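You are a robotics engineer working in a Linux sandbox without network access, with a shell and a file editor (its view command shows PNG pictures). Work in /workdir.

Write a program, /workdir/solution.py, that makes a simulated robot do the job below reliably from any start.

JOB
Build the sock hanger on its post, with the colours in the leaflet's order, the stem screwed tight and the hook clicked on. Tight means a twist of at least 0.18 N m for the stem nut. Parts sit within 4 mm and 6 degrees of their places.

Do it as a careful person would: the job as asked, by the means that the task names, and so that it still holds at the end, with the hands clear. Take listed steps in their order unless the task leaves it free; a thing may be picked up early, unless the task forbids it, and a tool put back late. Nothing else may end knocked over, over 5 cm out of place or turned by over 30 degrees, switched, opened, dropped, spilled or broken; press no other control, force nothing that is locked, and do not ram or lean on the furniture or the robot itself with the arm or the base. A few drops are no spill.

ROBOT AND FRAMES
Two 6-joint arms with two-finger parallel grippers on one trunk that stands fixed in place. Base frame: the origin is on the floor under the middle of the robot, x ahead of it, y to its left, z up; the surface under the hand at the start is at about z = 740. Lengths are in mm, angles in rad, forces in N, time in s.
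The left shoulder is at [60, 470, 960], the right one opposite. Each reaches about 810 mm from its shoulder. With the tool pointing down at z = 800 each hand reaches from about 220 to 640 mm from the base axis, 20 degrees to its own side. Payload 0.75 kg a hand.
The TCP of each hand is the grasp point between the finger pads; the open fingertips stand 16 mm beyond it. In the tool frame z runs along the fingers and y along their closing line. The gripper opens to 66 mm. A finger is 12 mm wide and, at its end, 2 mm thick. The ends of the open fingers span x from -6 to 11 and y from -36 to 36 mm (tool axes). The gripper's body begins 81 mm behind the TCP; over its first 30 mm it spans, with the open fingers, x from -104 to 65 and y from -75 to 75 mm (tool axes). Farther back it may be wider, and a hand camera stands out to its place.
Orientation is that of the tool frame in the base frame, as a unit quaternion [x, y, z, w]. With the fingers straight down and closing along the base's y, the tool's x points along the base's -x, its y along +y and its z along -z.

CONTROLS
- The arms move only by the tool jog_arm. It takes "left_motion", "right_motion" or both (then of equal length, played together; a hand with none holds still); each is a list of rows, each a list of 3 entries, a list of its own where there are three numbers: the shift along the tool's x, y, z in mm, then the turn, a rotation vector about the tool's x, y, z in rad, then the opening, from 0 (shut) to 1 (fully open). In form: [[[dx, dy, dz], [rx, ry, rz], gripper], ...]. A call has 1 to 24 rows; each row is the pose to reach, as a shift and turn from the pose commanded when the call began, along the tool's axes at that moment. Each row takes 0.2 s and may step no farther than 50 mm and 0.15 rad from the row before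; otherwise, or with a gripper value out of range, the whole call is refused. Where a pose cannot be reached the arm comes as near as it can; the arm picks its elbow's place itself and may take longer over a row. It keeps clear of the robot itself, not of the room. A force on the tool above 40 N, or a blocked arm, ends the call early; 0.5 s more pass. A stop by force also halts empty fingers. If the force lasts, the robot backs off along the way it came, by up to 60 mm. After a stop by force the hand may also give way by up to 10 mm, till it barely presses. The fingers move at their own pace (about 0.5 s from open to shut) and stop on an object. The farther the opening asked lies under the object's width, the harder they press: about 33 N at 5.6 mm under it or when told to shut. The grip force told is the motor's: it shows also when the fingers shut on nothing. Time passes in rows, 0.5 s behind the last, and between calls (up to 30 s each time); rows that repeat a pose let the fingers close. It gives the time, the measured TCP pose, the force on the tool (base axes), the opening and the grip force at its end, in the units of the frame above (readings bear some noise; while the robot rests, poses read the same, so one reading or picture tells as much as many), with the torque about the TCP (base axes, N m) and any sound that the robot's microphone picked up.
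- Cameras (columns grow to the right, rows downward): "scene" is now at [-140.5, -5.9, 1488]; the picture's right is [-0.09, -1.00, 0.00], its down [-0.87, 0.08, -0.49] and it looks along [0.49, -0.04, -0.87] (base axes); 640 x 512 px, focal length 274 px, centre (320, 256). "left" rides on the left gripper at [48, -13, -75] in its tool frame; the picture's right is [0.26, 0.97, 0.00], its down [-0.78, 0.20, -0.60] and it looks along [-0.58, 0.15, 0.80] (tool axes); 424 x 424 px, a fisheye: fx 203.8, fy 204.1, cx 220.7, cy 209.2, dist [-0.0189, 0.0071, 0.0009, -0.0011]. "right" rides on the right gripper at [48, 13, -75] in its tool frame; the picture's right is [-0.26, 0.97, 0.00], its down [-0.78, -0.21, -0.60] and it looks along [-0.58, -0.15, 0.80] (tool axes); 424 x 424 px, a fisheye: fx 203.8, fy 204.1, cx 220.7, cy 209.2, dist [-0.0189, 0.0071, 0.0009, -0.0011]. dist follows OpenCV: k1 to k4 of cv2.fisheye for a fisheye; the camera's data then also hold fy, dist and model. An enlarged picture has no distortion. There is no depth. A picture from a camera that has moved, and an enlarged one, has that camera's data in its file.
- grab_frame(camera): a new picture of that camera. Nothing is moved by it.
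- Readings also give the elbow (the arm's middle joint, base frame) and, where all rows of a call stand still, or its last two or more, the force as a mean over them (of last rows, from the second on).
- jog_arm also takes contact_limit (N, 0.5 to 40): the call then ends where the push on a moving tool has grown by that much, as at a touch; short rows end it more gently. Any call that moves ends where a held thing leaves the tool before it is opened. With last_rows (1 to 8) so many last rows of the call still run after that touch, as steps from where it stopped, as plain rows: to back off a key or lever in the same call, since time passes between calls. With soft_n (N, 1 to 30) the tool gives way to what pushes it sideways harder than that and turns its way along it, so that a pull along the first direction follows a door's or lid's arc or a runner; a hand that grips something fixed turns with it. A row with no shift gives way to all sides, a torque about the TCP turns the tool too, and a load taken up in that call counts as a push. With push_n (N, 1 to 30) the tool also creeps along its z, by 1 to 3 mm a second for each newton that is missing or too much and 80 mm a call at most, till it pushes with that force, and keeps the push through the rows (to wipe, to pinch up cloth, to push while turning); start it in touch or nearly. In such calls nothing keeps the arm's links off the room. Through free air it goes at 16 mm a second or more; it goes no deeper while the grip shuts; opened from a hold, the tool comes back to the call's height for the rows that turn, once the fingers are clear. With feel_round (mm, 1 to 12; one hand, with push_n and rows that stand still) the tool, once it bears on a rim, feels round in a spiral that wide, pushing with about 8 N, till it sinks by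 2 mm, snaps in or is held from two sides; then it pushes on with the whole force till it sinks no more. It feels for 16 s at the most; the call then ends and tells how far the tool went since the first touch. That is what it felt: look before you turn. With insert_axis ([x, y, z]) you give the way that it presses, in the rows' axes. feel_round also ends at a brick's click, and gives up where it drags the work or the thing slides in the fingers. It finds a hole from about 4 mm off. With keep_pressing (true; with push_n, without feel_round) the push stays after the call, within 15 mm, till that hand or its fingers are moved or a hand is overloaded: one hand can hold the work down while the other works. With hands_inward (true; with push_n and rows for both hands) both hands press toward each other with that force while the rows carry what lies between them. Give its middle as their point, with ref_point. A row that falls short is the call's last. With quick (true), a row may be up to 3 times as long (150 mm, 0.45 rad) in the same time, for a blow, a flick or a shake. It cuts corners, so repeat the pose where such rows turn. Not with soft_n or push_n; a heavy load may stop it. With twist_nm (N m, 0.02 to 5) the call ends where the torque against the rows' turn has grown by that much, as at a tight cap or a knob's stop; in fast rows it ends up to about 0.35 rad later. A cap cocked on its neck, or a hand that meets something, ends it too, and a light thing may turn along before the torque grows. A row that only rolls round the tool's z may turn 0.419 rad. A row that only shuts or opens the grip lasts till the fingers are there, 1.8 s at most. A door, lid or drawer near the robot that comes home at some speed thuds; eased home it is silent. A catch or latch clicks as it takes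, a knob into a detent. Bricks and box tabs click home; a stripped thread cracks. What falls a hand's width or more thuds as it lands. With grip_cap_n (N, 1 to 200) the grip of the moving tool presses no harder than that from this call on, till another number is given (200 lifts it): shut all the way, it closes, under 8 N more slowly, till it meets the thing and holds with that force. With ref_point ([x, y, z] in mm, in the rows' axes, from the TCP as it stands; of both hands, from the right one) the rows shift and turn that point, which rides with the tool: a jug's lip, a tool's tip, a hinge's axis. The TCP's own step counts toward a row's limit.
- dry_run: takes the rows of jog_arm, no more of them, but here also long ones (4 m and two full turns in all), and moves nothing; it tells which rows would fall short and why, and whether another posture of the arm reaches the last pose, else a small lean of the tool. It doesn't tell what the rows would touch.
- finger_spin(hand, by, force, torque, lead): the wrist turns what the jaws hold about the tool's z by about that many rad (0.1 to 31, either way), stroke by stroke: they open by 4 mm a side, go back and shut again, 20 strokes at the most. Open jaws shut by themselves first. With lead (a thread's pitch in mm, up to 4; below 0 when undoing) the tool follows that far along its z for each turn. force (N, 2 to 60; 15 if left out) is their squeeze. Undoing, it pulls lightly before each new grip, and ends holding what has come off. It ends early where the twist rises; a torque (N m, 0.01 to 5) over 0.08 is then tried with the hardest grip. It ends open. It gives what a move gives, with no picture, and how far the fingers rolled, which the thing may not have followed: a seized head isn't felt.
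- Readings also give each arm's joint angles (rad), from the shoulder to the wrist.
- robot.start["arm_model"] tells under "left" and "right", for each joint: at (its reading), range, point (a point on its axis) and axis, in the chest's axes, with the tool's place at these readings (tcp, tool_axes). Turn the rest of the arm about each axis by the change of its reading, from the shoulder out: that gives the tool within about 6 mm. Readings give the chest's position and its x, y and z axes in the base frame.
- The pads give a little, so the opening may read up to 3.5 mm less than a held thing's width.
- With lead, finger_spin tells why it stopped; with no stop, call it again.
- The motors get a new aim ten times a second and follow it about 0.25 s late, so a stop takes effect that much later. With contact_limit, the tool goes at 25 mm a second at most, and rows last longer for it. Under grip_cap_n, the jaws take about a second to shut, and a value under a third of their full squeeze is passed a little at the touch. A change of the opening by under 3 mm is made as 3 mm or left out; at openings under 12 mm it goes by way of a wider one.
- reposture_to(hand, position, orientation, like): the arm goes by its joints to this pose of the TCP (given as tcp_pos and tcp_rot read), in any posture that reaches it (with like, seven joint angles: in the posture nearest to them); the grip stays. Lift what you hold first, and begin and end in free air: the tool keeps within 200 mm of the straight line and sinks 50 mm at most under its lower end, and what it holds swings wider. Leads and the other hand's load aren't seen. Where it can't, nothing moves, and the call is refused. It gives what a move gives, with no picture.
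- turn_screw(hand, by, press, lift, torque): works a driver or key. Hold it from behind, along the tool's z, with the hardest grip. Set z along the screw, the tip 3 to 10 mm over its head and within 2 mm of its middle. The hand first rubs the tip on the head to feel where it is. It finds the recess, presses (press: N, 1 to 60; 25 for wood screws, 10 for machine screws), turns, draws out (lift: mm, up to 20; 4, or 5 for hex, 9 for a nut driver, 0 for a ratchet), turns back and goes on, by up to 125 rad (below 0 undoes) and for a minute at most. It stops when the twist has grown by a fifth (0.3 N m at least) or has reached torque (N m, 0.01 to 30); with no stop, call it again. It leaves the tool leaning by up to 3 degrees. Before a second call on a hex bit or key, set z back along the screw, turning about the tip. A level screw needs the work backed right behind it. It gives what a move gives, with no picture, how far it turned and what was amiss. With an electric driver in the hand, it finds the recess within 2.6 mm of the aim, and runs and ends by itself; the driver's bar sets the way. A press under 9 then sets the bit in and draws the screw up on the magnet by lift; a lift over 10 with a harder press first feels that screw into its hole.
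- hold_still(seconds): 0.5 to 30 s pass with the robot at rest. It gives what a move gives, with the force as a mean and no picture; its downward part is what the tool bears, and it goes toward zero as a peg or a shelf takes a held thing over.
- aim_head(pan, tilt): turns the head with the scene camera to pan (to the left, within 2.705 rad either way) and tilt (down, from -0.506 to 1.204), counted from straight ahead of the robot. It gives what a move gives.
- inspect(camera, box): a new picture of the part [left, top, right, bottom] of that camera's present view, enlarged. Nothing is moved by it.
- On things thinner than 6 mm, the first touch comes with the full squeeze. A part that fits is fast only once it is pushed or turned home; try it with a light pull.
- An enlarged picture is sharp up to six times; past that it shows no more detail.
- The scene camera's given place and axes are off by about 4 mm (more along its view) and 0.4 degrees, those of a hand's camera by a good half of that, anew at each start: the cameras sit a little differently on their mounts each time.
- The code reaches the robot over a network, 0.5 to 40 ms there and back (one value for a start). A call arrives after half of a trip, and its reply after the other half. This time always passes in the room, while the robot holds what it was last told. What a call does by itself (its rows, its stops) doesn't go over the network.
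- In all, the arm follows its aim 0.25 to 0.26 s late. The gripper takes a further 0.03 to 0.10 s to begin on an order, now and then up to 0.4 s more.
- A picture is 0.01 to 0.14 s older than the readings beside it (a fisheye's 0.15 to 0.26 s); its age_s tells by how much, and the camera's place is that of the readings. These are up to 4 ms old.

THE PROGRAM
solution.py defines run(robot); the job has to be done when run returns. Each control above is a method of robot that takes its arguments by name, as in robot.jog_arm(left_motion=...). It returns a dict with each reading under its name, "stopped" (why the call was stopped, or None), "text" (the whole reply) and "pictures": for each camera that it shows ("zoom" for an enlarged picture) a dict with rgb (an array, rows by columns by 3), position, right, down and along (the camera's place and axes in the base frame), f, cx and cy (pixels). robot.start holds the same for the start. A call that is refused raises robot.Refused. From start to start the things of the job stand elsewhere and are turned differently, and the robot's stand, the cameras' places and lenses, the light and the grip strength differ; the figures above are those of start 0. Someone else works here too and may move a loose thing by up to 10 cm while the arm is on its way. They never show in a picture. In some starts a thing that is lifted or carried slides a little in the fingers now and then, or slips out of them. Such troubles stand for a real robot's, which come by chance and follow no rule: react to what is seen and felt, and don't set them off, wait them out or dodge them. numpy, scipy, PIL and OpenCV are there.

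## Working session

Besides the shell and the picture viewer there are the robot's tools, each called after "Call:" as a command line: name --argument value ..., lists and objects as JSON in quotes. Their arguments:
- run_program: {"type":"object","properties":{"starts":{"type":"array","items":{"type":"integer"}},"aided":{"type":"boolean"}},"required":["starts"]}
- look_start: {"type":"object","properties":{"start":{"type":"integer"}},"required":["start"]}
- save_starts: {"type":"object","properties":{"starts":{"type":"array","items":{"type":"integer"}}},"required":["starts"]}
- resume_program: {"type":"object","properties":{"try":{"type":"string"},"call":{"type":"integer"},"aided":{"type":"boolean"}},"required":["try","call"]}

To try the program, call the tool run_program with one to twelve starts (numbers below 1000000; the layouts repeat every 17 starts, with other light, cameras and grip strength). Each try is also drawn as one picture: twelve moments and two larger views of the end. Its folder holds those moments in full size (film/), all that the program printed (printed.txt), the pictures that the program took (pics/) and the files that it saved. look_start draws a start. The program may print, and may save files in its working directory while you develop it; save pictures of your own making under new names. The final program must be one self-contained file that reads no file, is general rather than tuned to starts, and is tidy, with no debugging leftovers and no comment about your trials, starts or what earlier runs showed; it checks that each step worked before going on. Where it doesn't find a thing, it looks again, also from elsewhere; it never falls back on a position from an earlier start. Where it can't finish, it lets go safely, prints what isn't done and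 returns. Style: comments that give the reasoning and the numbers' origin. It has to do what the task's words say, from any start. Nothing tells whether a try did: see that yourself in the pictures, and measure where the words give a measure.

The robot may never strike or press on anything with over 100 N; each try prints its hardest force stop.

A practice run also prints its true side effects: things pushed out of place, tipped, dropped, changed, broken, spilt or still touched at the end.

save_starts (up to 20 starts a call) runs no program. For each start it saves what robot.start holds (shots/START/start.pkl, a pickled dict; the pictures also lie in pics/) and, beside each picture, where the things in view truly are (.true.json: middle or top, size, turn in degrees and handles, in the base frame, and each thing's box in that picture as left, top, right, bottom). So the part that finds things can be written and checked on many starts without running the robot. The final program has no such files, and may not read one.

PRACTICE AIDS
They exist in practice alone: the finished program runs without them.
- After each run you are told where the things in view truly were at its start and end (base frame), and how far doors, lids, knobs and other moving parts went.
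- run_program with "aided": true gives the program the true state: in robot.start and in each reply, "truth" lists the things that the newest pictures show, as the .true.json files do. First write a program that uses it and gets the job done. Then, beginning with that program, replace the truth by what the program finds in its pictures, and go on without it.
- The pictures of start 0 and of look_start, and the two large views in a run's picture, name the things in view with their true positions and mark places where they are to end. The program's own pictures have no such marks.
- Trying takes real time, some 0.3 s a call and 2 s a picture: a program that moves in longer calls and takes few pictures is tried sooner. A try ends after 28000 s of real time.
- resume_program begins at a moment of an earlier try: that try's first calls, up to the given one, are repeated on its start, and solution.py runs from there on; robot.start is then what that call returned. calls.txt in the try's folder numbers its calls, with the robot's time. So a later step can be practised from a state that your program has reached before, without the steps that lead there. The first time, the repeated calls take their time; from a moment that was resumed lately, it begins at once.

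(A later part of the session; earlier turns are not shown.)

View /workdir/runs/024_start217/film.png

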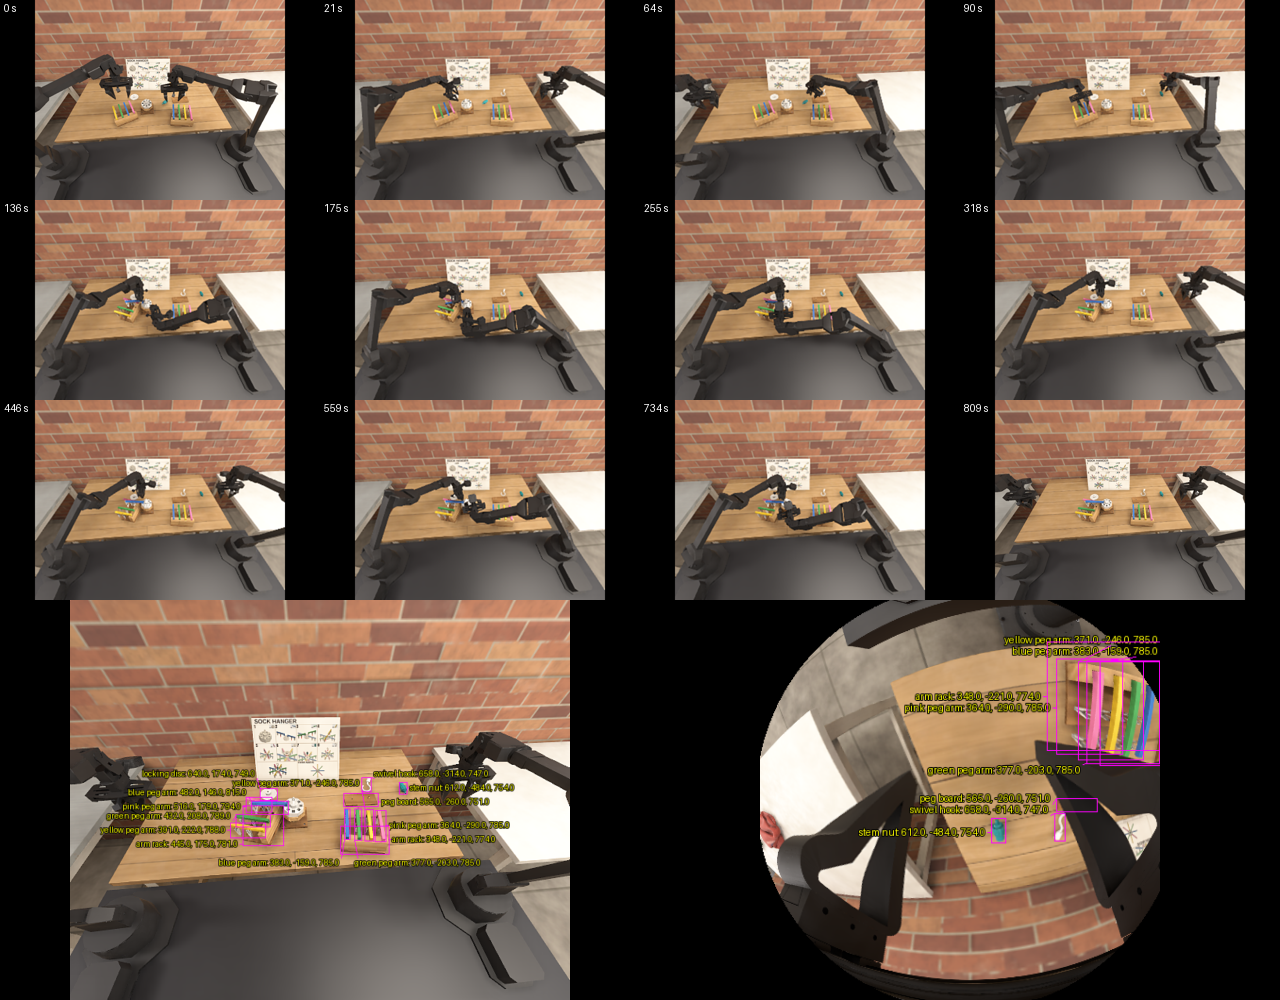

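```bash
cd /workdir; ls; wc -l src/*.py; ls dev; ls -d runs/* 2>/dev/null | tail -20; ls tries 2>/dev/null | tail -30
```

```text
dev
pics
runs
shots
solution.py
src
start0
view_all.py
   106 src/a_geometry.py
   453 src/b_vision.py
   301 src/c_arm.py
   136 src/d_parts.py
   178 src/e_world.py
   179 src/f_survey.py
   227 src/g_grasps.py
   373 src/h_handling.py
   234 src/i_mounting.py
   109 src/j_job.py
  2296 total
a1.py
a10.py
a11.py
a12.py
a13.py
a14.py
a2.py
a3.py
a4.py
a5.py
a6.py
a7.py
a8.py
a9.py
base.py
build.py
calib.py
e1.py
e10.py
e11.py
e12.py
e13.py
e2.py
e3.py
e4.py
e5.py
e6.py
e7.py
e8.py
e9.py
ed.py
fake.py
fing.py
fing2.py
k1.py
kin.py
lib0.py
mont.py
off.py
resume.py
see.py
show.py
showm.py
shows.py
spy.py
t1.py
t10.py
t11.py
t12.py
t13.py
t14.py
t15.py
t16.py
t17.py
t18.py
t19.py
t2.py
t20.py
t21.py
t3.py
t4.py
t5.py
t6.py
t7.py
t8.py
t9.py
worlds.pkl
runs/019_start1
runs/020_start1
runs/021_start1
runs/022_start1
runs/023_start104
runs/023_start105
runs/023_start109
runs/023_start111
runs/024_start204
runs/024_start205
runs/024_start208
runs/024_start209
runs/024_start212
runs/024_start214
runs/024_start215
runs/024_start216
runs/024_start217
runs/024_start218
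runs/024_start219
runs/024_start220
```

```bash
cd /workdir; cat src/a_geometry.py src/c_arm.py src/d_parts.py
```

```text
import functools
import itertools

import cv2
import numpy as np
from scipy.linalg import block_diag
from scipy.optimize import least_squares
from scipy.spatial import ConvexHull
from scipy.spatial.transform import Rotation

DEG = np.pi / 180
EX, EY, EZ = np.eye(3)


class Trouble(Exception):
    """A step did not work."""


# ---------------------------------------------------------------------------
# Poses: 4 x 4 matrices (or stacks of them), mm and rad
# ---------------------------------------------------------------------------

def unit(v):
    v = np.asarray(v, float)
    return v / np.maximum(np.linalg.norm(v, axis=-1, keepdims=True), 1e-12)


def norm(v):
    return float(np.linalg.norm(v))


def wrap(angle):
    return (angle + np.pi) % (2 * np.pi) - np.pi


def heading(v):
    return np.arctan2(v[..., 1], v[..., 0])


def polar(r, angle, z=0.0):
    return np.array([r * np.cos(angle), r * np.sin(angle), z])


def shift(x=0.0, y=0.0, z=0.0):
    T = np.eye(4)
    T[:3, 3] = x, y, z
    return T


def rot(axis, angle):
    T = np.zeros(np.shape(angle) + (4, 4)) + np.eye(4)
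    i, j = (axis + 1) % 3, (axis + 2) % 3
    T[..., i, i] = T[..., j, j] = np.cos(angle)
    T[..., j, i] = np.sin(angle)
    T[..., i, j] = -T[..., j, i]
    return T


def rot_x(angle):
    return rot(0, angle)


def rot_y(angle):
    return rot(1, angle)


def rot_z(angle):
    return rot(2, angle)


def pose(R, p):
    T = np.eye(4)
    T[:3, :3], T[:3, 3] = R, p
    return T


def inv(T):
    return np.linalg.inv(T)


def apply(T, P):
    move = T[:3, 3] if T.ndim == 2 else T[..., None, :3, 3]
    return np.asarray(P, float) @ np.swapaxes(T[..., :3, :3], -1, -2) + move


def rotvec(T):
    return Rotation.from_matrix(T[:3, :3]).as_rotvec()


def rotmat(v):
    return cv2.Rodrigues(np.array(v, float))[0]


def nudged(T, d, centre=None):
    """T shifted by d[:3] and turned by d[3:] about a centre (its own origin), in the outer axes."""
    R, centre = rotmat(d[3:]), T[:3, 3] if centre is None else centre
    return pose(R @ T[:3, :3], centre + R @ (T[:3, 3] - centre) + d[:3])


def gap(A, B):
    """The nudge that takes pose A to pose B."""
    return np.r_[B[:3, 3] - A[:3, 3], rotvec(B @ inv(A))]


def angle_between(a, b):
    return float(np.arccos(np.clip(unit(a) @ unit(b), -1, 1)))


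# ---------------------------------------------------------------------------
# Arm kinematics; the lengths follow from the joint points in robot.start["arm_model"]
# ---------------------------------------------------------------------------

UPPER_ARM, FOREARM, WRIST_TO_TCP, UPPER_BEND = 305.94, 300.0, 199.7, 0.1974
# The joints' ranges less a margin. The wrist stays bent, since its neighbours spin round
# when it passes through straight, and so does the elbow (0.197 is straight).
JOINT_LOW = np.array([-2.9, -1.7, 0.34, -2.9, 0.22, -3.02])
JOINT_HIGH = np.array([2.9, 1.15, 3.0, 2.9, 2.12, 3.02])


def shoulder(side):
    """side is +1 for the right arm and -1 for the left, whose rolling joints count the other way."""
    return np.array([60.0, -470.0 * side, 960.0])


def joint_frames(side, q):
    q = np.moveaxis(np.asarray(q, float), -1, 0)
    waist = shift(*shoulder(side)) @ rot_z(side * q[0])
    elbow = waist @ rot_y(q[1] + UPPER_BEND) @ shift(z=UPPER_ARM) @ rot_y(q[2] - UPPER_BEND)
    wrist = elbow @ rot_z(side * q[3]) @ shift(z=FOREARM) @ rot_y(q[4])
    return waist, elbow, wrist, wrist @ rot_z(side * q[5]) @ shift(z=WRIST_TO_TCP)


def forward(side, q):
    return joint_frames(side, q)[3]


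def jacobian(side, q):
    waist, elbow, wrist, tool = joint_frames(side, q)
    joints = ((waist, 2, side), (waist, 1, 1), (elbow, 1, 1), (elbow, 2, side), (wrist, 1, 1), (wrist, 2, side))
    axes = np.array([F[:3, k] * sign for F, k, sign in joints])
    levers = np.array([tool[:3, 3] - F[:3, 3] for F, _, _ in joints])
    return np.c_[np.cross(axes, levers), axes].T


def inverse(side, T):
    """The elbow-up joint angles for T; beyond reach, those of the stretched arm."""
    w = T[..., :3, 3] - WRIST_TO_TCP * T[..., :3, 2] - shoulder(side)
    d = np.linalg.norm(w, axis=-1)
    down = np.arccos(w[..., 2] / d)
    upper = down - np.arccos(np.clip((UPPER_ARM ** 2 + d * d - FOREARM ** 2) / (2 * UPPER_ARM * d), -1, 1))
    fore = down + np.arccos(np.clip((FOREARM ** 2 + d * d - UPPER_ARM ** 2) / (2 * FOREARM * d), -1, 1))
    M = rot_y(-fore) @ rot_z(-heading(w)) @ T
    return np.stack([side * heading(w), upper - UPPER_BEND, fore - upper + UPPER_BEND,
                     side * np.arctan2(M[..., 1, 2], M[..., 0, 2]), np.arccos(np.clip(M[..., 2, 2], -1, 1)),
                     side * np.arctan2(M[..., 2, 1], -M[..., 2, 0])], -1)


def joint_room(q):
    return np.minimum(q - JOINT_LOW, JOINT_HIGH - q).min(-1)


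def tool_at(p, towards, lean):
    """Fingers down at p, leaning by lean towards a heading; the camera is on the side they lean from."""
    return shift(*p) @ rot_z(towards) @ rot_y(np.pi - lean)


def eased(rows):
    """Shares 0..1 of a move that takes so many rows at full pace; a long one starts and ends slower."""
    n = max(1, int(np.ceil(rows)))
    steps = np.r_[0.5, np.ones(n - 1), 0.5] if n > 2 else np.ones(n)
    return np.cumsum(steps) / steps.sum()


# ---------------------------------------------------------------------------
# One hand: true poses in, rows out
# ---------------------------------------------------------------------------

FULL_OPENING = 66.0
# What makes the true pose differ from the one read: six joint zeros, the sag of the three
# pitching joints, and what the fingertips leave unknown of the camera's seat (shift and turn).
# Their likely sizes:
ERROR_SIZES = np.r_[np.array([1.2, 1.2, 1.2, 2.5, 2.5, 2.5, 0.4, 0.4, 0.4]) * DEG, [0.7] * 3, [0.25 * DEG] * 3]
# How far a joint's command has to lead it (rad) to keep it sliding against its friction,
# backward and forward, as measured in free air. Each hand refines its own copy as it goes.
SLIDING_LEAD = np.array([[-0.003, -0.033, -0.014, -0.002, -0.004, -0.002],
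                         [0.003, -0.003, 0.002, 0.002, 0.001, 0.002]])
LEAD_PLAY = np.array([0.003, 0.015, 0.01, 0.001, 0.004, 0.001])
STIFFNESS = np.array([80, 300, 260, 45, 45, 10])      # N m per rad that a joint trails its command


class Link:
    """The robot's calls, and the newest reply that had readings."""

    def __init__(self, robot):
        self.robot, self.reply = robot, robot.start
        self.heard = ""                       # the sounds picked up since this was last cleared

    def call(self, name, **arguments):
        try:
            self.reply = getattr(self.robot, name)(**arguments)
        except self.robot.Refused as refusal:
            raise Trouble(f"{name} was refused: {refusal}")
        self.heard += str(self.reply.get("heard", ""))
        if self.reply.get("heard") or self.reply["stopped"]: say('HEARD', self.reply.get("heard"), self.reply["stopped"])  # DEV
        return self.reply

    def enlarge(self, camera, uv, margin, least):
        """An enlarged picture that holds these pixels of the camera, at least least pixels high."""
        size = np.array(self.robot.start["pictures"][camera]["rgb"].shape[1::-1], float)
        low, high = np.clip(uv.min(0) - margin, 0, size), np.clip(uv.max(0) + margin, 0, size)
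        half = size / 2 * min(1.0, max(((high - low) / size).max(), least / size[1]))
        middle = np.clip((low + high) / 2, half, size - half)
        box = np.r_[middle - half, middle + half].round().astype(int).tolist()
        return View(self.robot.inspect(camera=camera, box=box)["pictures"]["zoom"])


class Hand:
    def __init__(self, link, name):
        self.link, self.name, self.side = link, name, 1 if name == "right" else -1
        self.errors = np.zeros(len(ERROR_SIZES))
        self.fix = np.eye(4)                  # what the cameras add to the error model at this place
        self.lead = SLIDING_LEAD.copy()
        self.command = None                   # the commanded pose, while it is known
        self.opening = self.width
        self.load = self.grasp = None         # the thing in the fingers, and how it was taken
        self.posts = []                       # while it watches the other hand: more poses to do so from
        self.lens = link.reply["pictures"][name]
        self.mount = inv(self.reading) @ View(self.lens).camera
        self.seat = np.zeros(6)               # the camera's nudge on its mount, as the fingertips show it

    def told(self, key):
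        return self.link.reply[f"{self.name}_{key}"]

    @property
    def width(self):
        return float(self.told("grip_width"))

    def shut_on(self, width):
        """Whether the fingers are shut on a thing this wide; the pads give by up to 3.5 mm."""
        return -4.0 < self.width - width < 1.5

    @property
    def reading(self):
        return pose(Rotation.from_quat(self.told("tcp_rot")).as_matrix(), self.told("tcp_pos"))

    @property
    def joints(self):
        """The joint readings, sharpened by the TCP reading, which has the finer digits."""
        q = np.delete(np.array(self.told("joint angles"), float), 2)
        J = jacobian(self.side, q)[:3] / 0.1
        miss = (self.reading[:3, 3] - forward(self.side, q)[:3, 3]) / 0.1
        return q + np.linalg.solve(J.T @ J + np.eye(6) / 0.0006 ** 2, J.T @ miss)

    def leave(self):
        """Forget what holds only for the place where the hand has been."""
        self.fix, self.posts = np.eye(4), []

    def offsets(self, q, errors=None):
        errors = self.errors if errors is None else errors
        pitch = np.cumsum(q[..., [1, 2, 4]], -1) + [UPPER_BEND, 0, 0]
        return errors[:6] + (np.sin(pitch) * errors[6:9]) @ np.eye(6)[[1, 2, 4]]

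    def pose_at(self, q):
        return self.fix @ forward(self.side, q + self.offsets(q))

    def joints_for(self, T):
        q = inverse(self.side, inv(self.fix) @ T)
        return q - self.offsets(q - self.offsets(q))

    def room(self, T):
        """By how much (rad) the joints stay inside their limits at T; below 0 it is out of reach."""
        q = self.joints_for(T)
        return np.minimum(joint_room(q), joint_room(q + self.offsets(q) * [0, 0, 1, 0, 0, 0]))

    @property
    def at(self):
        return self.pose_at(self.joints)

    @property
    def gripper(self):
        return gripper_shape(round(self.width)), self.at

    def true_camera(self, q, given, errors):
        return (forward(self.side, q + self.offsets(q, errors)) @ inv(forward(self.side, q))
                @ given @ nudged(np.eye(4), self.seat + errors[9:]))

    @property
    def eye(self):
        """The camera's true pose in the tool frame."""
        return self.mount @ nudged(np.eye(4), self.seat + self.errors[9:])

    # -- pictures -----------------------------------------------------------

    def pixels(self, P):
        """Fisheye pixels of points given in the tool frame."""
        Q = apply(inv(self.eye), P)
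        angle = np.arctan2(np.hypot(Q[:, 0], Q[:, 1]), Q[:, 2])
        angle = angle * (1 + self.lens["dist"][0] * angle ** 2 + self.lens["dist"][1] * angle ** 4)
        return unit(Q[:, :2]) * (self.lens["f"] * angle)[:, None] + [self.lens["cx"], self.lens["cy"]]

    def look(self, points, margin=12):
        """An enlarged picture round the points. Its camera is the true one, not the one given."""
        uv = self.pixels(apply(inv(self.at), np.atleast_2d(points)))
        view = self.link.enlarge(self.name, uv, margin, 75)
        view.given, view.joints = view.camera, self.joints
        view.camera = self.fix @ self.true_camera(view.joints, view.given, self.errors)
        view.hiders = [self.gripper]
        return view

    # -- motion -------------------------------------------------------------

    def aim(self, q):
        """Command these joint angles outright, which also tells the pose that rows count from."""
        self.command = None
        T = forward(self.side, np.maximum(q, [-9, -9, UPPER_BEND + 0.07, -9, -9, -9]))
        self.link.call("reposture_to", hand=self.name, position=T[:3, 3].tolist(),
                       orientation=Rotation.from_matrix(T[:3, :3]).as_quat().tolist(),
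                       like=list(self.told("joint angles")))
        self.command = T

    def commanded(self):
        """The commanded pose. No reading tells it, so after a stop it is set anew where the hand is."""
        if self.command is None:
            self.aim(self.joints + self.lead.mean(0))
        return self.command

    def send(self, poses, **options):
        """Command these poses (as the motors count), a row each. Returns why it stopped, or None."""
        for start in range(0, len(poses), 24):
            chunk = poses[start:start + 24]
            rows = [[S[:3, 3].tolist(), rotvec(S).tolist(), float(np.clip(self.opening / FULL_OPENING, 0, 1))]
                    for S in inv(self.commanded()) @ chunk]
            stopped = self.link.call("jog_arm", **{self.name + "_motion": rows}, **options)["stopped"]
            self.command = None if stopped or "push_n" in options else chunk[-1]
            if stopped:
                return stopped
        return None

    def play(self, aims, **options):
        """Command these joint angles, with more rows put in where a step is too long for one."""
        poses, last = [], self.commanded()
        for T in forward(self.side, np.maximum(aims, [-9, -9, UPPER_BEND + 0.07, -9, -9, -9])):
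            d = gap(last, T)
            n = int(max(norm(d[:3]) / 48, norm(d[3:]) / 0.145)) + 1
            poses += [nudged(last, d * (i + 1) / n) for i in range(n)]
            last = T
        return self.send(poses, **options)

    def leading(self, path):
        """The commands that take the joints along a path, each led by what its friction takes."""
        way = np.clip(np.diff(np.vstack([self.joints, path]), axis=0) / 0.0004, -1, 1)
        middle = self.lead.mean(0)
        return path + middle + way * (self.lead[1] - middle), way[-1]

    def follow(self, path, **options):
        """Move along a path of joint angles through free air, and learn from where it ends."""
        aims, way = self.leading(np.array(path))
        # Joints left under load creep on, so the command ends in the middle of their friction.
        stopped = self.play(np.vstack([aims, aims[-1], path[-1] + self.lead.mean(0)]), **options)
        if stopped:
            raise Trouble(f"the {self.name} arm was stopped: {stopped}")
        miss = path[-1] - self.joints
        for j in np.nonzero((np.abs(way) == 1) & (np.abs(miss) < 0.02))[0]:
            self.lead[int(way[j] > 0), j] += 0.5 * np.clip(miss[j], -0.004, 0.004)
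        self.lead = np.clip(self.lead, SLIDING_LEAD - LEAD_PLAY, SLIDING_LEAD + LEAD_PLAY)

    def line(self, target, pace=20.0, start=None):
        """Joint angles along the straight way to target, pace mm a row at most, eased at both ends."""
        start = self.at if start is None else start
        d = gap(start, target)
        shares = eased(max(norm(d[:3]) / pace, norm(d[3:]) / (0.004 * pace + 0.02)))
        return self.joints_for(np.array([nudged(start, d * s) for s in shares]))

    def swing(self, a, b, pace=40.0):
        """From joint angles a to b with every joint turning evenly: it keeps within reach and limits."""
        marks = forward(self.side, np.linspace(a, b, 7))
        steps = np.array([gap(A, B) for A, B in zip(marks, marks[1:])])
        rows = 6 * max(np.linalg.norm(steps[:, :3], axis=1).max() / pace,
                       np.linalg.norm(steps[:, 3:], axis=1).max() / (0.0035 * pace))
        return a + np.outer(eased(rows), b - a)

    def settle(self, target, tolerance=0.7, tries=4):
        """Small moves until the TCP reads within tolerance of target. Returns what is left (mm)."""
        for _ in range(tries):
            d = gap(self.at, target)
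            if norm(d[:3]) < tolerance and norm(d[3:]) < (0.3 + 0.5 * tolerance) * DEG:
                break
            self.aim(self.leading(self.joints_for(target)[None])[0][0])
        return norm(gap(self.at, target)[:3])

    def bear(self, q, force, point):
        """With the tool blocked at the joint angles q, push with this force through a point.

        A command that merely lay beyond the work would also shove it sideways and twist it.
        """
        J = jacobian(self.side, q)
        torques = J.T @ np.r_[force, np.cross(point - self.pose_at(q)[:3, 3], force)] / 1000
        way, middle = np.sign(np.linalg.solve(J, np.r_[force, 0, 0, 0])), self.lead.mean(0)
        return self.play(np.tile(q + middle + way * (self.lead[1] - middle) + torques / STIFFNESS, (3, 1)))

    def relax(self):
        """Stop pressing: command the pose that the hand has."""
        self.play((self.joints + self.lead.mean(0))[None])

    def grip(self, opening):
        self.opening = opening
        self.send([self.commanded()] * 3)


# ---------------------------------------------------------------------------
# The parts; their sizes are fitted to enlarged pictures from several sides
# ---------------------------------------------------------------------------

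TABLE = 740.0
TABLE_FRONT, TABLE_SIDE = 230.0, 650.0    # from the post that is screwed to it to the table's edges
HUB_LEVEL = 823.0             # the hub's top face, which is the origin of its frame
SOCKET_RADIUS, SOCKET_HALF = 30.55, 6.27
BOSS_TOP, STUD_RADIUS, STUD_TOP = 14.4, 3.85, 48.0
# A peg arm's origin lies on its tenon's axis, level with the bar's underside; x runs along the bar.
BAR_END, BAR_TOP, BAR_HALF, TENON = 138.0, 14.0, 6.0, 22.0
STAR_RADIUS = SOCKET_RADIUS + BAR_END
# Disc, nut and hook have their origin at the mouth of their hole and z along it.
DISC_RADIUS, DISC_PLATE, DISC_BOSS, DISC_TOP = 40.0, 3.6, 14.0, 18.0
NUT_RADIUS, NUT_BODY, NUT_COLLAR, NUT_TOP = 14.2, (20.0, 46.0), 52.0, 66.0
CAP_RADIUS, CAP_TOP, WIRE_RADIUS, LOOP_RADIUS, LOOP_MIDDLE = 9.0, 22.0, 3.7, 20.4, 66.5
COLOURS = ("blue", "green", "yellow", "pink")


def hub_shape():
    hub = Shape("white")
    hub.prism(polygon(8, 41 / np.cos(22.5 * DEG), 22.5 * DEG), -20, 0, edges="ts")
    hub.cylinder(15.9, 0, BOSS_TOP).cylinder(STUD_RADIUS, BOSS_TOP, STUD_TOP, edges="st")
    for k in range(8):
        square = polygon(4, SOCKET_HALF * 2 ** 0.5, 45 * DEG) + [SOCKET_RADIUS, 0]
        square = apply(rot_z(k * 45 * DEG), np.c_[square, np.zeros(4)])
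        for a, b in zip(square, np.roll(square, 1, 0)):
            hub.line(a, b, unit(square.mean(0) - (a + b) / 2))
    return hub


def post_shape():
    """The cup that holds the hub, and the foot plate under it, in the hub's frame."""
    post = Shape("wood").prism(polygon(8, 50 / np.cos(22.5 * DEG), 22.5 * DEG), -83, -20, edges="")
    return post.box((-56, 56), (-56, 56), (-83, -72), edges="")


def arm_shape(colour, top_glance=0.2):
    arm = Shape(colour, 1.2)
    arm.top_glance = top_glance
    arm.rounded_box((-BAR_HALF, BAR_END), (-BAR_HALF, BAR_HALF), (0, BAR_TOP), 0.8)
    arm.rounded_box((-BAR_HALF, BAR_HALF), (-BAR_HALF, BAR_HALF), (-TENON, 1.5), 0.8, (2, 1))
    arm.painted = 2
    for x in (69, 123):                                   # the two clothes pegs
        arm.box((x - 7, x + 7), (-10, 10), (-58, -3), edges="")
    return arm


def rack_shape():
    """The stretch of a rack that belongs to one peg arm, in that arm's frame."""
    rack = Shape("wood").box((-19, 19), (-22, 22), (-72, -1.5), edges="")
    return rack.box((-26, 96), (-22, 22), (-72, -60), edges="")


def board_shape():
    """The small board with two upright pins that lies about on the table."""
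    board = Shape("red wood").box((-35, 35), (-75, 75), (0, 8), edges="t")
    board.painted = 1
    for y in (-40, 40):
        board.cylinder(4, 8, 23, shift(y=y), "")
    return board


def disc_shape():
    disc = Shape("white").cylinder(DISC_RADIUS, 0, DISC_PLATE, edges="bt")
    return disc.cylinder(DISC_BOSS, DISC_PLATE, DISC_TOP, edges="ts").ring(4.4, DISC_TOP, hole=True)


def nut_shape():
    nut = Shape("teal", 1.0).cylinder(10.9, 0, NUT_BODY[0], edges="bs").ring(3.8, 0, hole=True)
    nut.cylinder(NUT_RADIUS, *NUT_BODY, edges="s").ring(13.7, NUT_BODY[0]).ring(13.7, NUT_BODY[1])
    return nut.cylinder(8.4, NUT_BODY[1], NUT_COLLAR, edges="ts").cylinder(3.9, NUT_COLLAR, NUT_TOP, edges="ts")


def hook_shape():
    """The wire leaves the cap along z, bends off towards x and curls back over the axis."""
    hook = Shape("white", 1.0).cylinder(CAP_RADIUS, 0, CAP_TOP)
    a = np.linspace(60, 302, 10) * DEG
    wire = np.vstack([CAP_TOP * EZ, 35.7 * EZ, LOOP_MIDDLE * EZ + LOOP_RADIUS * np.c_[np.sin(a), 0 * a, -np.cos(a)]])
    for a, b in zip(wire, wire[1:]):
        along = unit(b - a)
        hook.cylinder(WIRE_RADIUS, 0, norm(b - a), pose(np.c_[np.cross(EY, along), EY, along], a), "s")
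    return hook


@functools.lru_cache(None)
def gripper_shape(width):
    """Fingers, rail, wrist and both cameras in the tool frame, as the other hand's camera shows them."""
    gripper = Shape("white", halo=1.5)
    levels = ((16, (-1.4, 8), (0, 2)), (-55, (-30, 26), (6.8, 28)), (-75, (-30, 26), (6.8, 35)))
    for s in (1, -1):
        gripper.solid([(x, s * (width / 2 + y), z) for z, xs, ys in levels for x in xs for y in ys])
    gripper.box((-24, 24), (-77, 77), (-104, -77), edges="")
    gripper.box((-42, 30), (-40, 40), (-200, -77), edges="")
    gripper.box((-112, -42), (-24, 24), (-142, -90), edges="")
    return gripper.box((30, 64), (-25, 25), (-100, -78), edges="")


def fingertip_shape(width):
    """The last 25 mm of both fingers, exactly enough to tell how the hand's own camera sits."""
    tips = Shape("black", 0.8)
    for s in (1, -1):
        end, root = ([(x, s * (width / 2 + y), z) for x in xs for y in ys[::int(np.sign(x))]]
                     for z, xs, ys in ((15.5, (-1.4, 8), (0, 2)), (-9.5, (-10.1, 12.3), (2.4, 15))))
        for k in range(4):
            tips.line(end[k - 1], end[k]).line(end[k], root[k])
        tips.solid(end + root)
    return tips


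HUB, POST, RACK, BOARD = hub_shape(), post_shape(), rack_shape(), board_shape()
DISC, NUT, HOOK = disc_shape(), nut_shape(), hook_shape()
# The leaflet is an A3 sheet that leans back by 30 degrees; x runs up the sheet from its foot.
LEAFLET = Shape("white", 5.0).box((0, 300), (-212, 212), (-2, 0), edges="t")
LEAFLET_LEAN = rot_y(-60 * DEG)
# The table's top, the black platform and the arms' feet on it.
FURNITURE = Shape("wood").box((-500, 1200), (-900, 900), (500, TABLE), edges="")
FURNITURE.box((-500, 175), (-900, 900), (TABLE, 835), edges="")
FURNITURE.box((-40, 140), (395, 545), (835, 1000), edges="").box((-40, 140), (-545, -395), (835, 1000), edges="")
FOREARM_SHAPE = Shape("white").box((-45, 45), (-45, 45), (-40, FOREARM), edges="")
ARMS = {colour: arm_shape(colour) for colour in COLOURS}
# Against the light, a bar's top face loses its colour even when seen from 30 degrees above.
GLARING_ARMS = {colour: arm_shape(colour, 0.5) for colour in COLOURS}

# The ways each part can lie: a pose, and the turns about the vertical that make a difference.
ALL_ROUND = np.arange(0, 360, 10) * DEG
HUB_RESTS = [(shift(z=HUB_LEVEL), [0.0])]
RACK_LEVEL, DROOP = 809.5, 2 * DEG            # in a rack an arm droops, and points away from the robot
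RACK_RESTS = [(shift(z=RACK_LEVEL) @ rot_y(DROOP), np.arange(-75, 76, 5) * DEG)]
FALLEN_RESTS = [(shift(z=TABLE + 7) @ rot_x(s * 90 * DEG), np.arange(0, 360, 6) * DEG) for s in (1, -1)]
BOARD_RESTS = [(shift(z=TABLE), np.arange(0, 180, 6) * DEG)]
DISC_RESTS = [(shift(z=TABLE), [0.0])]
NUT_RESTS = [(shift(z=TABLE + NUT_RADIUS) @ rot_y(90 * DEG), ALL_ROUND)]
HOOK_RESTS = [(shift(z=TABLE + CAP_RADIUS + 1) @ rot_y(94 * DEG) @ rot_z(s * 90 * DEG), ALL_ROUND) for s in (1, -1)]
```

```bash
cd /workdir; cat src/e_world.py src/f_survey.py
```

```text
# ---------------------------------------------------------------------------
# The things in the room, and ways between them
# ---------------------------------------------------------------------------

class Thing:
    def __init__(self, name, shape, T=None, rests=(), grasps=None):
        self.name, self.shape, self.rests, self.grasps = name, shape, rests, grasps
        self.T = T                            # where it stands; None in a hand or while lost
        self.held = None                      # its pose in the tool frame, while a hand has it
        self.lay = self.plan = None           # where and with what plan it was last picked up
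        self.mounted = False

    @property
    def racked(self):
        """Whether it is a piece of a rack, or a peg arm that stands in one."""
        return ((self.shape is RACK or self.shape in ARMS.values()) and self.T is not None
                and abs(self.T[2, 3] - RACK_LEVEL) < 7 and not self.mounted)


def clearance(P, pad, obstacles, most=30.0):
    """For each set of points in P, how far it stays from the obstacles beyond each point's pad."""
    flat, pad = np.array(P.reshape(-1, 3).T, np.float32, order="C"), np.broadcast_to(pad, P.shape[:-1]).ravel()
    far, reach = np.full(len(pad), float(most)), most + pad.max(initial=0)
    for shape, T in obstacles:
        corners, back = apply(T, shape.corners), np.float32(inv(T))
        low, high = np.float32([corners.min(0) - reach, corners.max(0) + reach])[..., None]
        near = np.nonzero(((flat > low) & (flat < high)).all(0))[0]
        if len(near):
            far[near] = np.minimum(far[near], shape.distance(back[:3, :3] @ flat[:, near] + back[:3, 3:], reach) - pad[near])
    return far.reshape(P.shape[:-1]).min(-1)


def gripper_clearance(tools, width, obstacles):
    """The farther a point is from the TCP, the less surely it is placed: its pad is 4 % of that."""
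    skin = gripper_shape(round(width)).skin
    return clearance(apply(tools, skin), 0.04 * np.linalg.norm(skin, axis=1), obstacles)


def hand_clearance(hand, tools, width, obstacles, load=None):
    """The clearance of gripper, forearm and a load (shape, pose in the tool frame) at these poses."""
    elbows = joint_frames(hand.side, inverse(hand.side, tools))[1]
    least = np.minimum(gripper_clearance(tools, width, obstacles),
                       clearance(apply(elbows, np.outer(np.arange(0, FOREARM, 40), EZ)), 50, obstacles))
    if load is not None:
        least = np.minimum(least, clearance(apply(tools @ load[1], load[0].skin), 0, obstacles))
    return least


def arm_bodies(hand, T, width):
    """The hand's gripper and forearm as obstacles, with the tool at T."""
    return [(gripper_shape(round(width)), T), (FOREARM_SHAPE, joint_frames(hand.side, inverse(hand.side, T))[1])]


def raised(hand, T, height):
    """T lifted, and drawn in towards the shoulder as far as it takes to keep it in reach."""
    T = shift(z=height) @ T
    w = T[:3, 3] - WRIST_TO_TCP * T[:3, 2] - shoulder(hand.side)
    most = np.sqrt(max(598 ** 2 - w[2] ** 2, 0))
    return shift(*-polar(max(0.0, norm(w[:2]) - most) * min(1, height / 30), heading(w))) @ T


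class World:
    def __init__(self, robot):
        self.link = Link(robot)
        self.hands = [Hand(self.link, "left"), Hand(self.link, "right")]
        self.head, self.head_fix = View(robot.start["pictures"]["scene"]), np.eye(4)
        self.things = [Thing("furniture", FURNITURE, np.eye(4))]
        self.hub = self.add("hub", HUB, rests=HUB_RESTS)
        self.arms = [self.add(f"{colour} peg arm", ARMS[colour], rests=RACK_RESTS, grasps=ARM_GRASPS)
                     for colour in 2 * COLOURS]
        self.disc = self.add("disc", DISC, rests=DISC_RESTS, grasps=DISC_GRASPS)
        self.nut = self.add("stem nut", NUT, rests=NUT_RESTS, grasps=NUT_GRASPS)
        self.hook = self.add("hook", HOOK, rests=HOOK_RESTS, grasps=HOOK_GRASPS)
        self.post, self.leaflet = self.add("post", POST), self.add("leaflet", LEAFLET)
        self.racks = [self.add("rack", RACK) for _ in self.arms]
        self.board = self.add("board", BOARD, rests=BOARD_RESTS)

    def add(self, *description, **more):
        self.things.append(Thing(*description, **more))
        return self.things[-1]

    def move(self, thing, T):
        """Note a thing's new place. With an arm in a rack go that rack and its other arms."""
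        old, racked, thing.T = thing.T, thing.racked, T
        if racked and thing.racked:
            d = gap(old, T) * [1, 1, 0, 0, 0, 1]
            for other in self.things:
                if other is not thing and other.racked and norm(gap(old, other.T)[:3]) < 150:
                    other.T = nudged(other.T, d, old[:3, 3])

    def look(self, points, margin):
        """An enlarged picture from the head that holds these points."""
        view = self.link.enlarge("scene", self.head.project(apply(inv(self.head_fix), points)), margin, 85)
        view.camera = self.head_fix @ view.camera
        return view

    def other(self, hand):
        return self.hands[hand is self.hands[0]]

    def holder(self, thing):
        return next((hand for hand in self.hands if hand.load is thing), None)

    def standing(self, *but):
        return [(thing.shape, thing.T) for thing in self.things if thing.T is not None and thing not in but]

    def bodies(self, hand):
        """A hand with its load, as it is now."""
        load = [(hand.load.shape, hand.at @ hand.load.held)] if hand.load else []
        return arm_bodies(hand, hand.at, hand.width) + load

    def route(self, hand, target, margin=14.0):
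        """Joint angles to target: up, across and down, as low as keeps the margin. None if blocked."""
        obstacles = self.standing() + self.bodies(self.other(hand))
        load = hand.load and (hand.load.shape, hand.load.held)
        width = max(hand.width, hand.opening)
        ends = np.array([hand.at, target])
        at_ends = np.minimum(hand_clearance(hand, ends, width, obstacles, load), margin) - 1.5

        def free(path):
            """Near either end it needs no more clearance than that end has."""
            fine = np.vstack([path, (path[1:] + path[:-1]) / 2])
            tools = hand.pose_at(fine)
            away = np.linalg.norm(tools[:, None, :3, 3] - ends[:, :3, 3], axis=2)
            need = np.minimum((at_ends + 0.15 * np.maximum(away - 30, 0)).min(1), margin)
            return (hand_clearance(hand, tools, width, obstacles, load) >= need).all()

        def climb(T, q, slant):
            """The ever longer ways up from T, and whether something stood in the way of the next."""
            ways = [q[None]]
            for height in (30, 60, 90, 120, 160, 210):
                step = hand.joints_for(raised(hand, shift(*slant * min(height, 60)) @ T, height))
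                if joint_room(step) < min(joint_room(q), 0) - 0.03 or np.abs(step - ways[-1][-1]).max() > 0.7:
                    break
                if not free(np.array([ways[-1][-1], step])):
                    return ways, True
                ways.append(np.vstack([ways[-1], step]))
            return ways, False

        rises = []
        for T, q in zip(ends, (hand.joints, hand.joints_for(target))):
            ways, blocked = climb(T, q, np.zeros(3))
            if blocked:
                ways = max([ways] + [climb(T, q, polar(0.5, a))[0] for a in np.arange(8) * 45 * DEG], key=len)
            rises.append(ways)
        for up, down in sorted(itertools.product(*rises), key=lambda pair: len(pair[0]) + len(pair[1])):
            across = np.vstack([up[-1], hand.swing(up[-1], down[-1])])
            if free(across):
                return np.vstack([up[1:], across[1:], down[-2::-1]])
        return None

    def go(self, hand, target):
        """Move a hand through free air. The other hand, if it is empty, gets out of the way."""
        hand.leave()
        mate = self.other(hand)
        ahead, load = np.array([target, target @ shift(z=55)]), hand.load and (hand.load.shape, hand.load.held)
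        if mate.load is None and hand_clearance(hand, ahead, hand.opening, self.bodies(mate), load).min() < 25:
            self.park(mate)
        path = self.route(hand, target)
        for blocker in (mate, hand) if mate.load is None else (hand,):
            if path is None:
                self.park(blocker)
                path = self.route(hand, target)
        if path is None:
            raise Trouble(f"no free way for the {hand.name} hand")
        hand.follow(path)

    def park(self, hand):
        """Beside the work and above everything, where the hand hides nothing from the head."""
        hand.leave()
        target = tool_at([330, -480 * hand.side, 1000], 0, 0)
        if norm(gap(hand.at, target)[:3]) > 20:
            path = self.route(hand, target)
            path = self.route(hand, target, 3.0) if path is None else path
            if path is None:
                raise Trouble(f"the {hand.name} hand is hemmed in")
            hand.follow(path)


# ---------------------------------------------------------------------------
# Finding the things from the head, reading the leaflet, calibrating the arms
# ---------------------------------------------------------------------------

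WORK_AREA = ((200, 860), (-640, 640))     # the part of the table that the hands can reach
FOUND = 0.5                               # true fits score 0.6 to 0.8, false ones under 0.45
FAINT = 0.36                              # white on white scores from 0.4, and 0.2 where it is lost


def head_views(world):
    """Enlarged pictures from the head that cover the work area."""
    for hand in world.hands:
        world.park(hand)
    return [world.look(list(itertools.product((240, 800), (y - 240, y + 240), (TABLE, 830))), 0)
            for y in (-350, 0, 350)]


def overviews(world):
    """Sets of pictures of the table: from the head, then from each free hand over its own side."""
    yield head_views(world)
    for hand, (x, y) in itertools.product(world.hands, ((300, 420), (480, 420), (300, 200), (450, 230))):
        spot = np.array([x + 70, -y * hand.side, TABLE])
        T = tool_at([x, spot[1], 1000], heading(spot - shoulder(hand.side)), 20 * DEG)
        if hand.load is None and hand.room(T) > 0.05:
            world.go(hand, T)
            yield [hand.look(spot + list(itertools.product((-130, 130), (-150, 150), [0])), 0)]
            world.park(hand)


def sightings(world, thing, views):
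    """The poses at which these views show such a thing, the surest first.

    What is known hides it, but for the racks and their other colours: those may have gone with it.
    """
    hiders = [(other.shape, other.T) for other in world.things[1:] if other is not thing and other.T is not None
              and (other.shape is thing.shape or thing.shape not in ARMS.values() or not other.racked)]
    found = []
    for fit in search(thing.shape, thing.rests, views, hiders + [hand.gripper for hand in world.hands], WORK_AREA):
        if fit.score > FOUND and all(norm(gap(fit.T, T)[:3]) > 100 for T in found):
            found.append(fit.T)
    return found


def find(world, thing, *view_sets):
    """Look for a thing all over the table: in the views at hand, then in new ones from elsewhere."""
    for views in itertools.chain(view_sets, overviews(world)):
        found = sightings(world, thing, views)
        if found:
            return world.move(thing, found[0])
    thing.T = None
    raise Trouble(f"the {thing.name} is not in sight")


def find_leaflet(world, hub):
    """The leaflet is the big white sheet behind the hub. Returns its pose and a close picture."""
    whole = View(world.link.robot.grab_frame(camera="scene")["pictures"]["scene"])
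    sheet = np.array(list(itertools.product(np.arange(-30, 330, 24), np.arange(-240, 241, 24), [0])))
    on = (np.abs(sheet[:, 0] - 150) < 150) & (np.abs(sheet[:, 1]) < 212)
    feet = np.array(list(itertools.product(np.arange(170, 500, 8), np.arange(-300, 301, 8), [0])))
    feet = feet + [*hub[:2, 3], TABLE]
    white = sample(whole.likeness("white"), whole.project(feet[:, None] + apply(LEAFLET_LEAN, sheet)))
    T = shift(*feet[np.argmax(white[:, on].mean(1) - white[:, ~on].mean(1))]) @ LEAFLET_LEAN
    view = world.look(apply(T, LEAFLET.corners), 10)
    fit = refine(LEAFLET, T, spread([10, 10, 4], [1, 2, 6]), [view], sigmas=(16, 8, 4, 2, 1.2))
    if fit.score < FOUND:
        raise Trouble("the leaflet is not in sight")
    return fit.T, view


def read_leaflet(view, T):
    """The colours in the order of the steps, each with the heading of its two sockets.

    Steps 2 to 5 each show their part in the panel's corner; the view from above shows the star,
    its top being the side away from the robot. The places are in mm on the sheet.
    """
    def colours(patches):
        tints = []
        for patch in patches:
            L = np.log(sample(view.rgb, view.project(apply(T, patch))[None])[0] + 6)
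            chroma = L[:, ::2] - L[:, 1:2]
            tint = chroma - np.median(chroma, 0)          # against the paper round the print
            tints.append(unit(np.linalg.norm(tint, axis=1) @ tint))
        match = np.array(tints) @ unit([CHROMA[colour][1] for colour in COLOURS]).T
        order = max(itertools.permutations(range(4)), key=lambda order: match[range(4), order].sum())
        if match[range(4), order].min() < 0.6:
            raise Trouble("the leaflet's colours cannot be made out")
        return [COLOURS[k] for k in order]

    square = np.array(list(itertools.product(np.arange(-7, 7.1, 0.7), np.arange(-9, 9.1, 0.7), [0])))
    steps = colours([square + place for place in ((260, 9, 0), (260, -92, 0), (260, -193, 0), (173, 111, 0))])
    ray = np.array(list(itertools.product(np.r_[-33:-13, 14:34], np.arange(-4.5, 4.6, 0.5), [0])))
    star = colours([apply(shift(44, -101) @ rot_z(k * 45 * DEG), ray) for k in range(4)])
    return [(colour, star.index(colour) * 45 * DEG) for colour in steps]


def fit_errors(hands, seen_from, hub):
    """The arms' errors and the hub's place that make all sightings of the hub agree."""
    def errors(x, hand):
        return x[3:].reshape(2, -1)[hands.index(hand)] * ERROR_SIZES

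    def hub_at(x):
        return shift(*x[:2]) @ hub @ rot_z(x[2] * DEG)

    def misses(x):
        # A sighting is good to about 0.4 mm and 0.2 degrees.
        return np.concatenate([x[3:], x[:3] / 20] + [
            gap(hub_at(x), hand.true_camera(q, given, errors(x, hand)) @ seen) / np.repeat([0.4, 0.2 * DEG], 3)
            for hand, q, given, seen in seen_from])

    start = np.concatenate([np.zeros(3)] + [hand.errors / ERROR_SIZES for hand in hands])
    x = least_squares(misses, start, loss="soft_l1").x
    for hand in hands:
        hand.errors = errors(x, hand)
    return hub_at(x)


def seat_camera(hand):
    """Where the hand's camera sees its own fingertips tells how it sits on its mount."""
    tips = fingertip_shape(hand.width)
    view = hand.look(apply(hand.at, tips.corners), 8)
    view.hiders = []
    fit = locate(tips, hand.at, spread(2.5, 0.1), [view], reach=8)
    note('tips', view=pack(view), T=fit.T); say('tips', hand.name, '%.2f' % fit.score, fmt(gap(np.eye(4), inv(hand.at) @ fit.T)))  # DEV
    if fit.score > FOUND:
        hand.seat[:3] = (hand.at - fit.T)[:3, 3] @ view.camera[:3, :3]


def calibrate(world, hub):
    """Each hand looks at the hub from several sides. Returns the hub's pose as both agree on it."""
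    seen_from = []
    for hand in world.hands:
        towards, count = heading(hub[:3, 3] - shoulder(hand.side)), 0
        for turn, lean, back, up in ((0, 20, 90, 85), (45, 30, 60, 80), (-45, 30, 60, 80), (0, 35, 50, 75),
                                     (0, 5, 130, 70), (25, 15, 180, 95), (-20, 20, 110, 90), (0, 10, 170, 110)):
            way = towards + turn * DEG * hand.side
            T = tool_at(hub[:3, 3] - polar(back, way, -up), way, lean * DEG)
            if count == 5 or hand.room(T) < 0.05:
                continue
            if not hand.seat.any():
                seat_camera(hand)
            world.go(hand, T)
            view = hand.look(apply(hub, HUB.corners), 12 if count else 35)
            fit = locate(HUB, hub, spread(15, 5), [view], [], 15 if count else 45, 2 if count else 5)
            note('cal', view=pack(view), T=fit.T); say('cal', hand.name, '%.2f' % fit.score, fmt(gap(hub, fit.T)))  # DEV
            if fit.score > FOUND:
                count += 1
                seen_from.append((hand, view.joints, view.given, inv(view.camera) @ fit.T))
                hub = fit_errors(world.hands, seen_from, hub)
        if count < 3:
            raise Trouble(f"the {hand.name} hand's camera does not find the hub")
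        world.park(hand)
    return hub


def survey(world):
    """Find all things and calibrate the arms. Returns the leaflet's colours with their headings."""
    world.head_fix = np.eye(4)
    for thing in world.things[1:]:
        thing.T = None
    views = head_views(world)
    find(world, world.hub, views)
    world.post.T = world.hub.T
    world.leaflet.T, close = find_leaflet(world, world.hub.T)
    colours = read_leaflet(close, world.leaflet.T)
    for arm, rack in zip(world.arms, world.racks):
        find(world, arm, views)
        rack.T = arm.T @ rot_y(-DROOP) if arm.racked else None
    for thing in (world.disc, world.nut, world.hook):
        find(world, thing, views)
    world.board.T = next(iter(sightings(world, world.board, views)), None)
    # The head's camera sits a little off, and all that it saw is off alike.
    hub = calibrate(world, world.hub.T)
    world.head_fix = shift(*(hub - world.hub.T)[:3, 3])
    for thing in world.things[1:]:
        if thing.T is not None:
            thing.T = hub if thing.shape in (HUB, POST) else world.head_fix @ thing.T
    return colours
```

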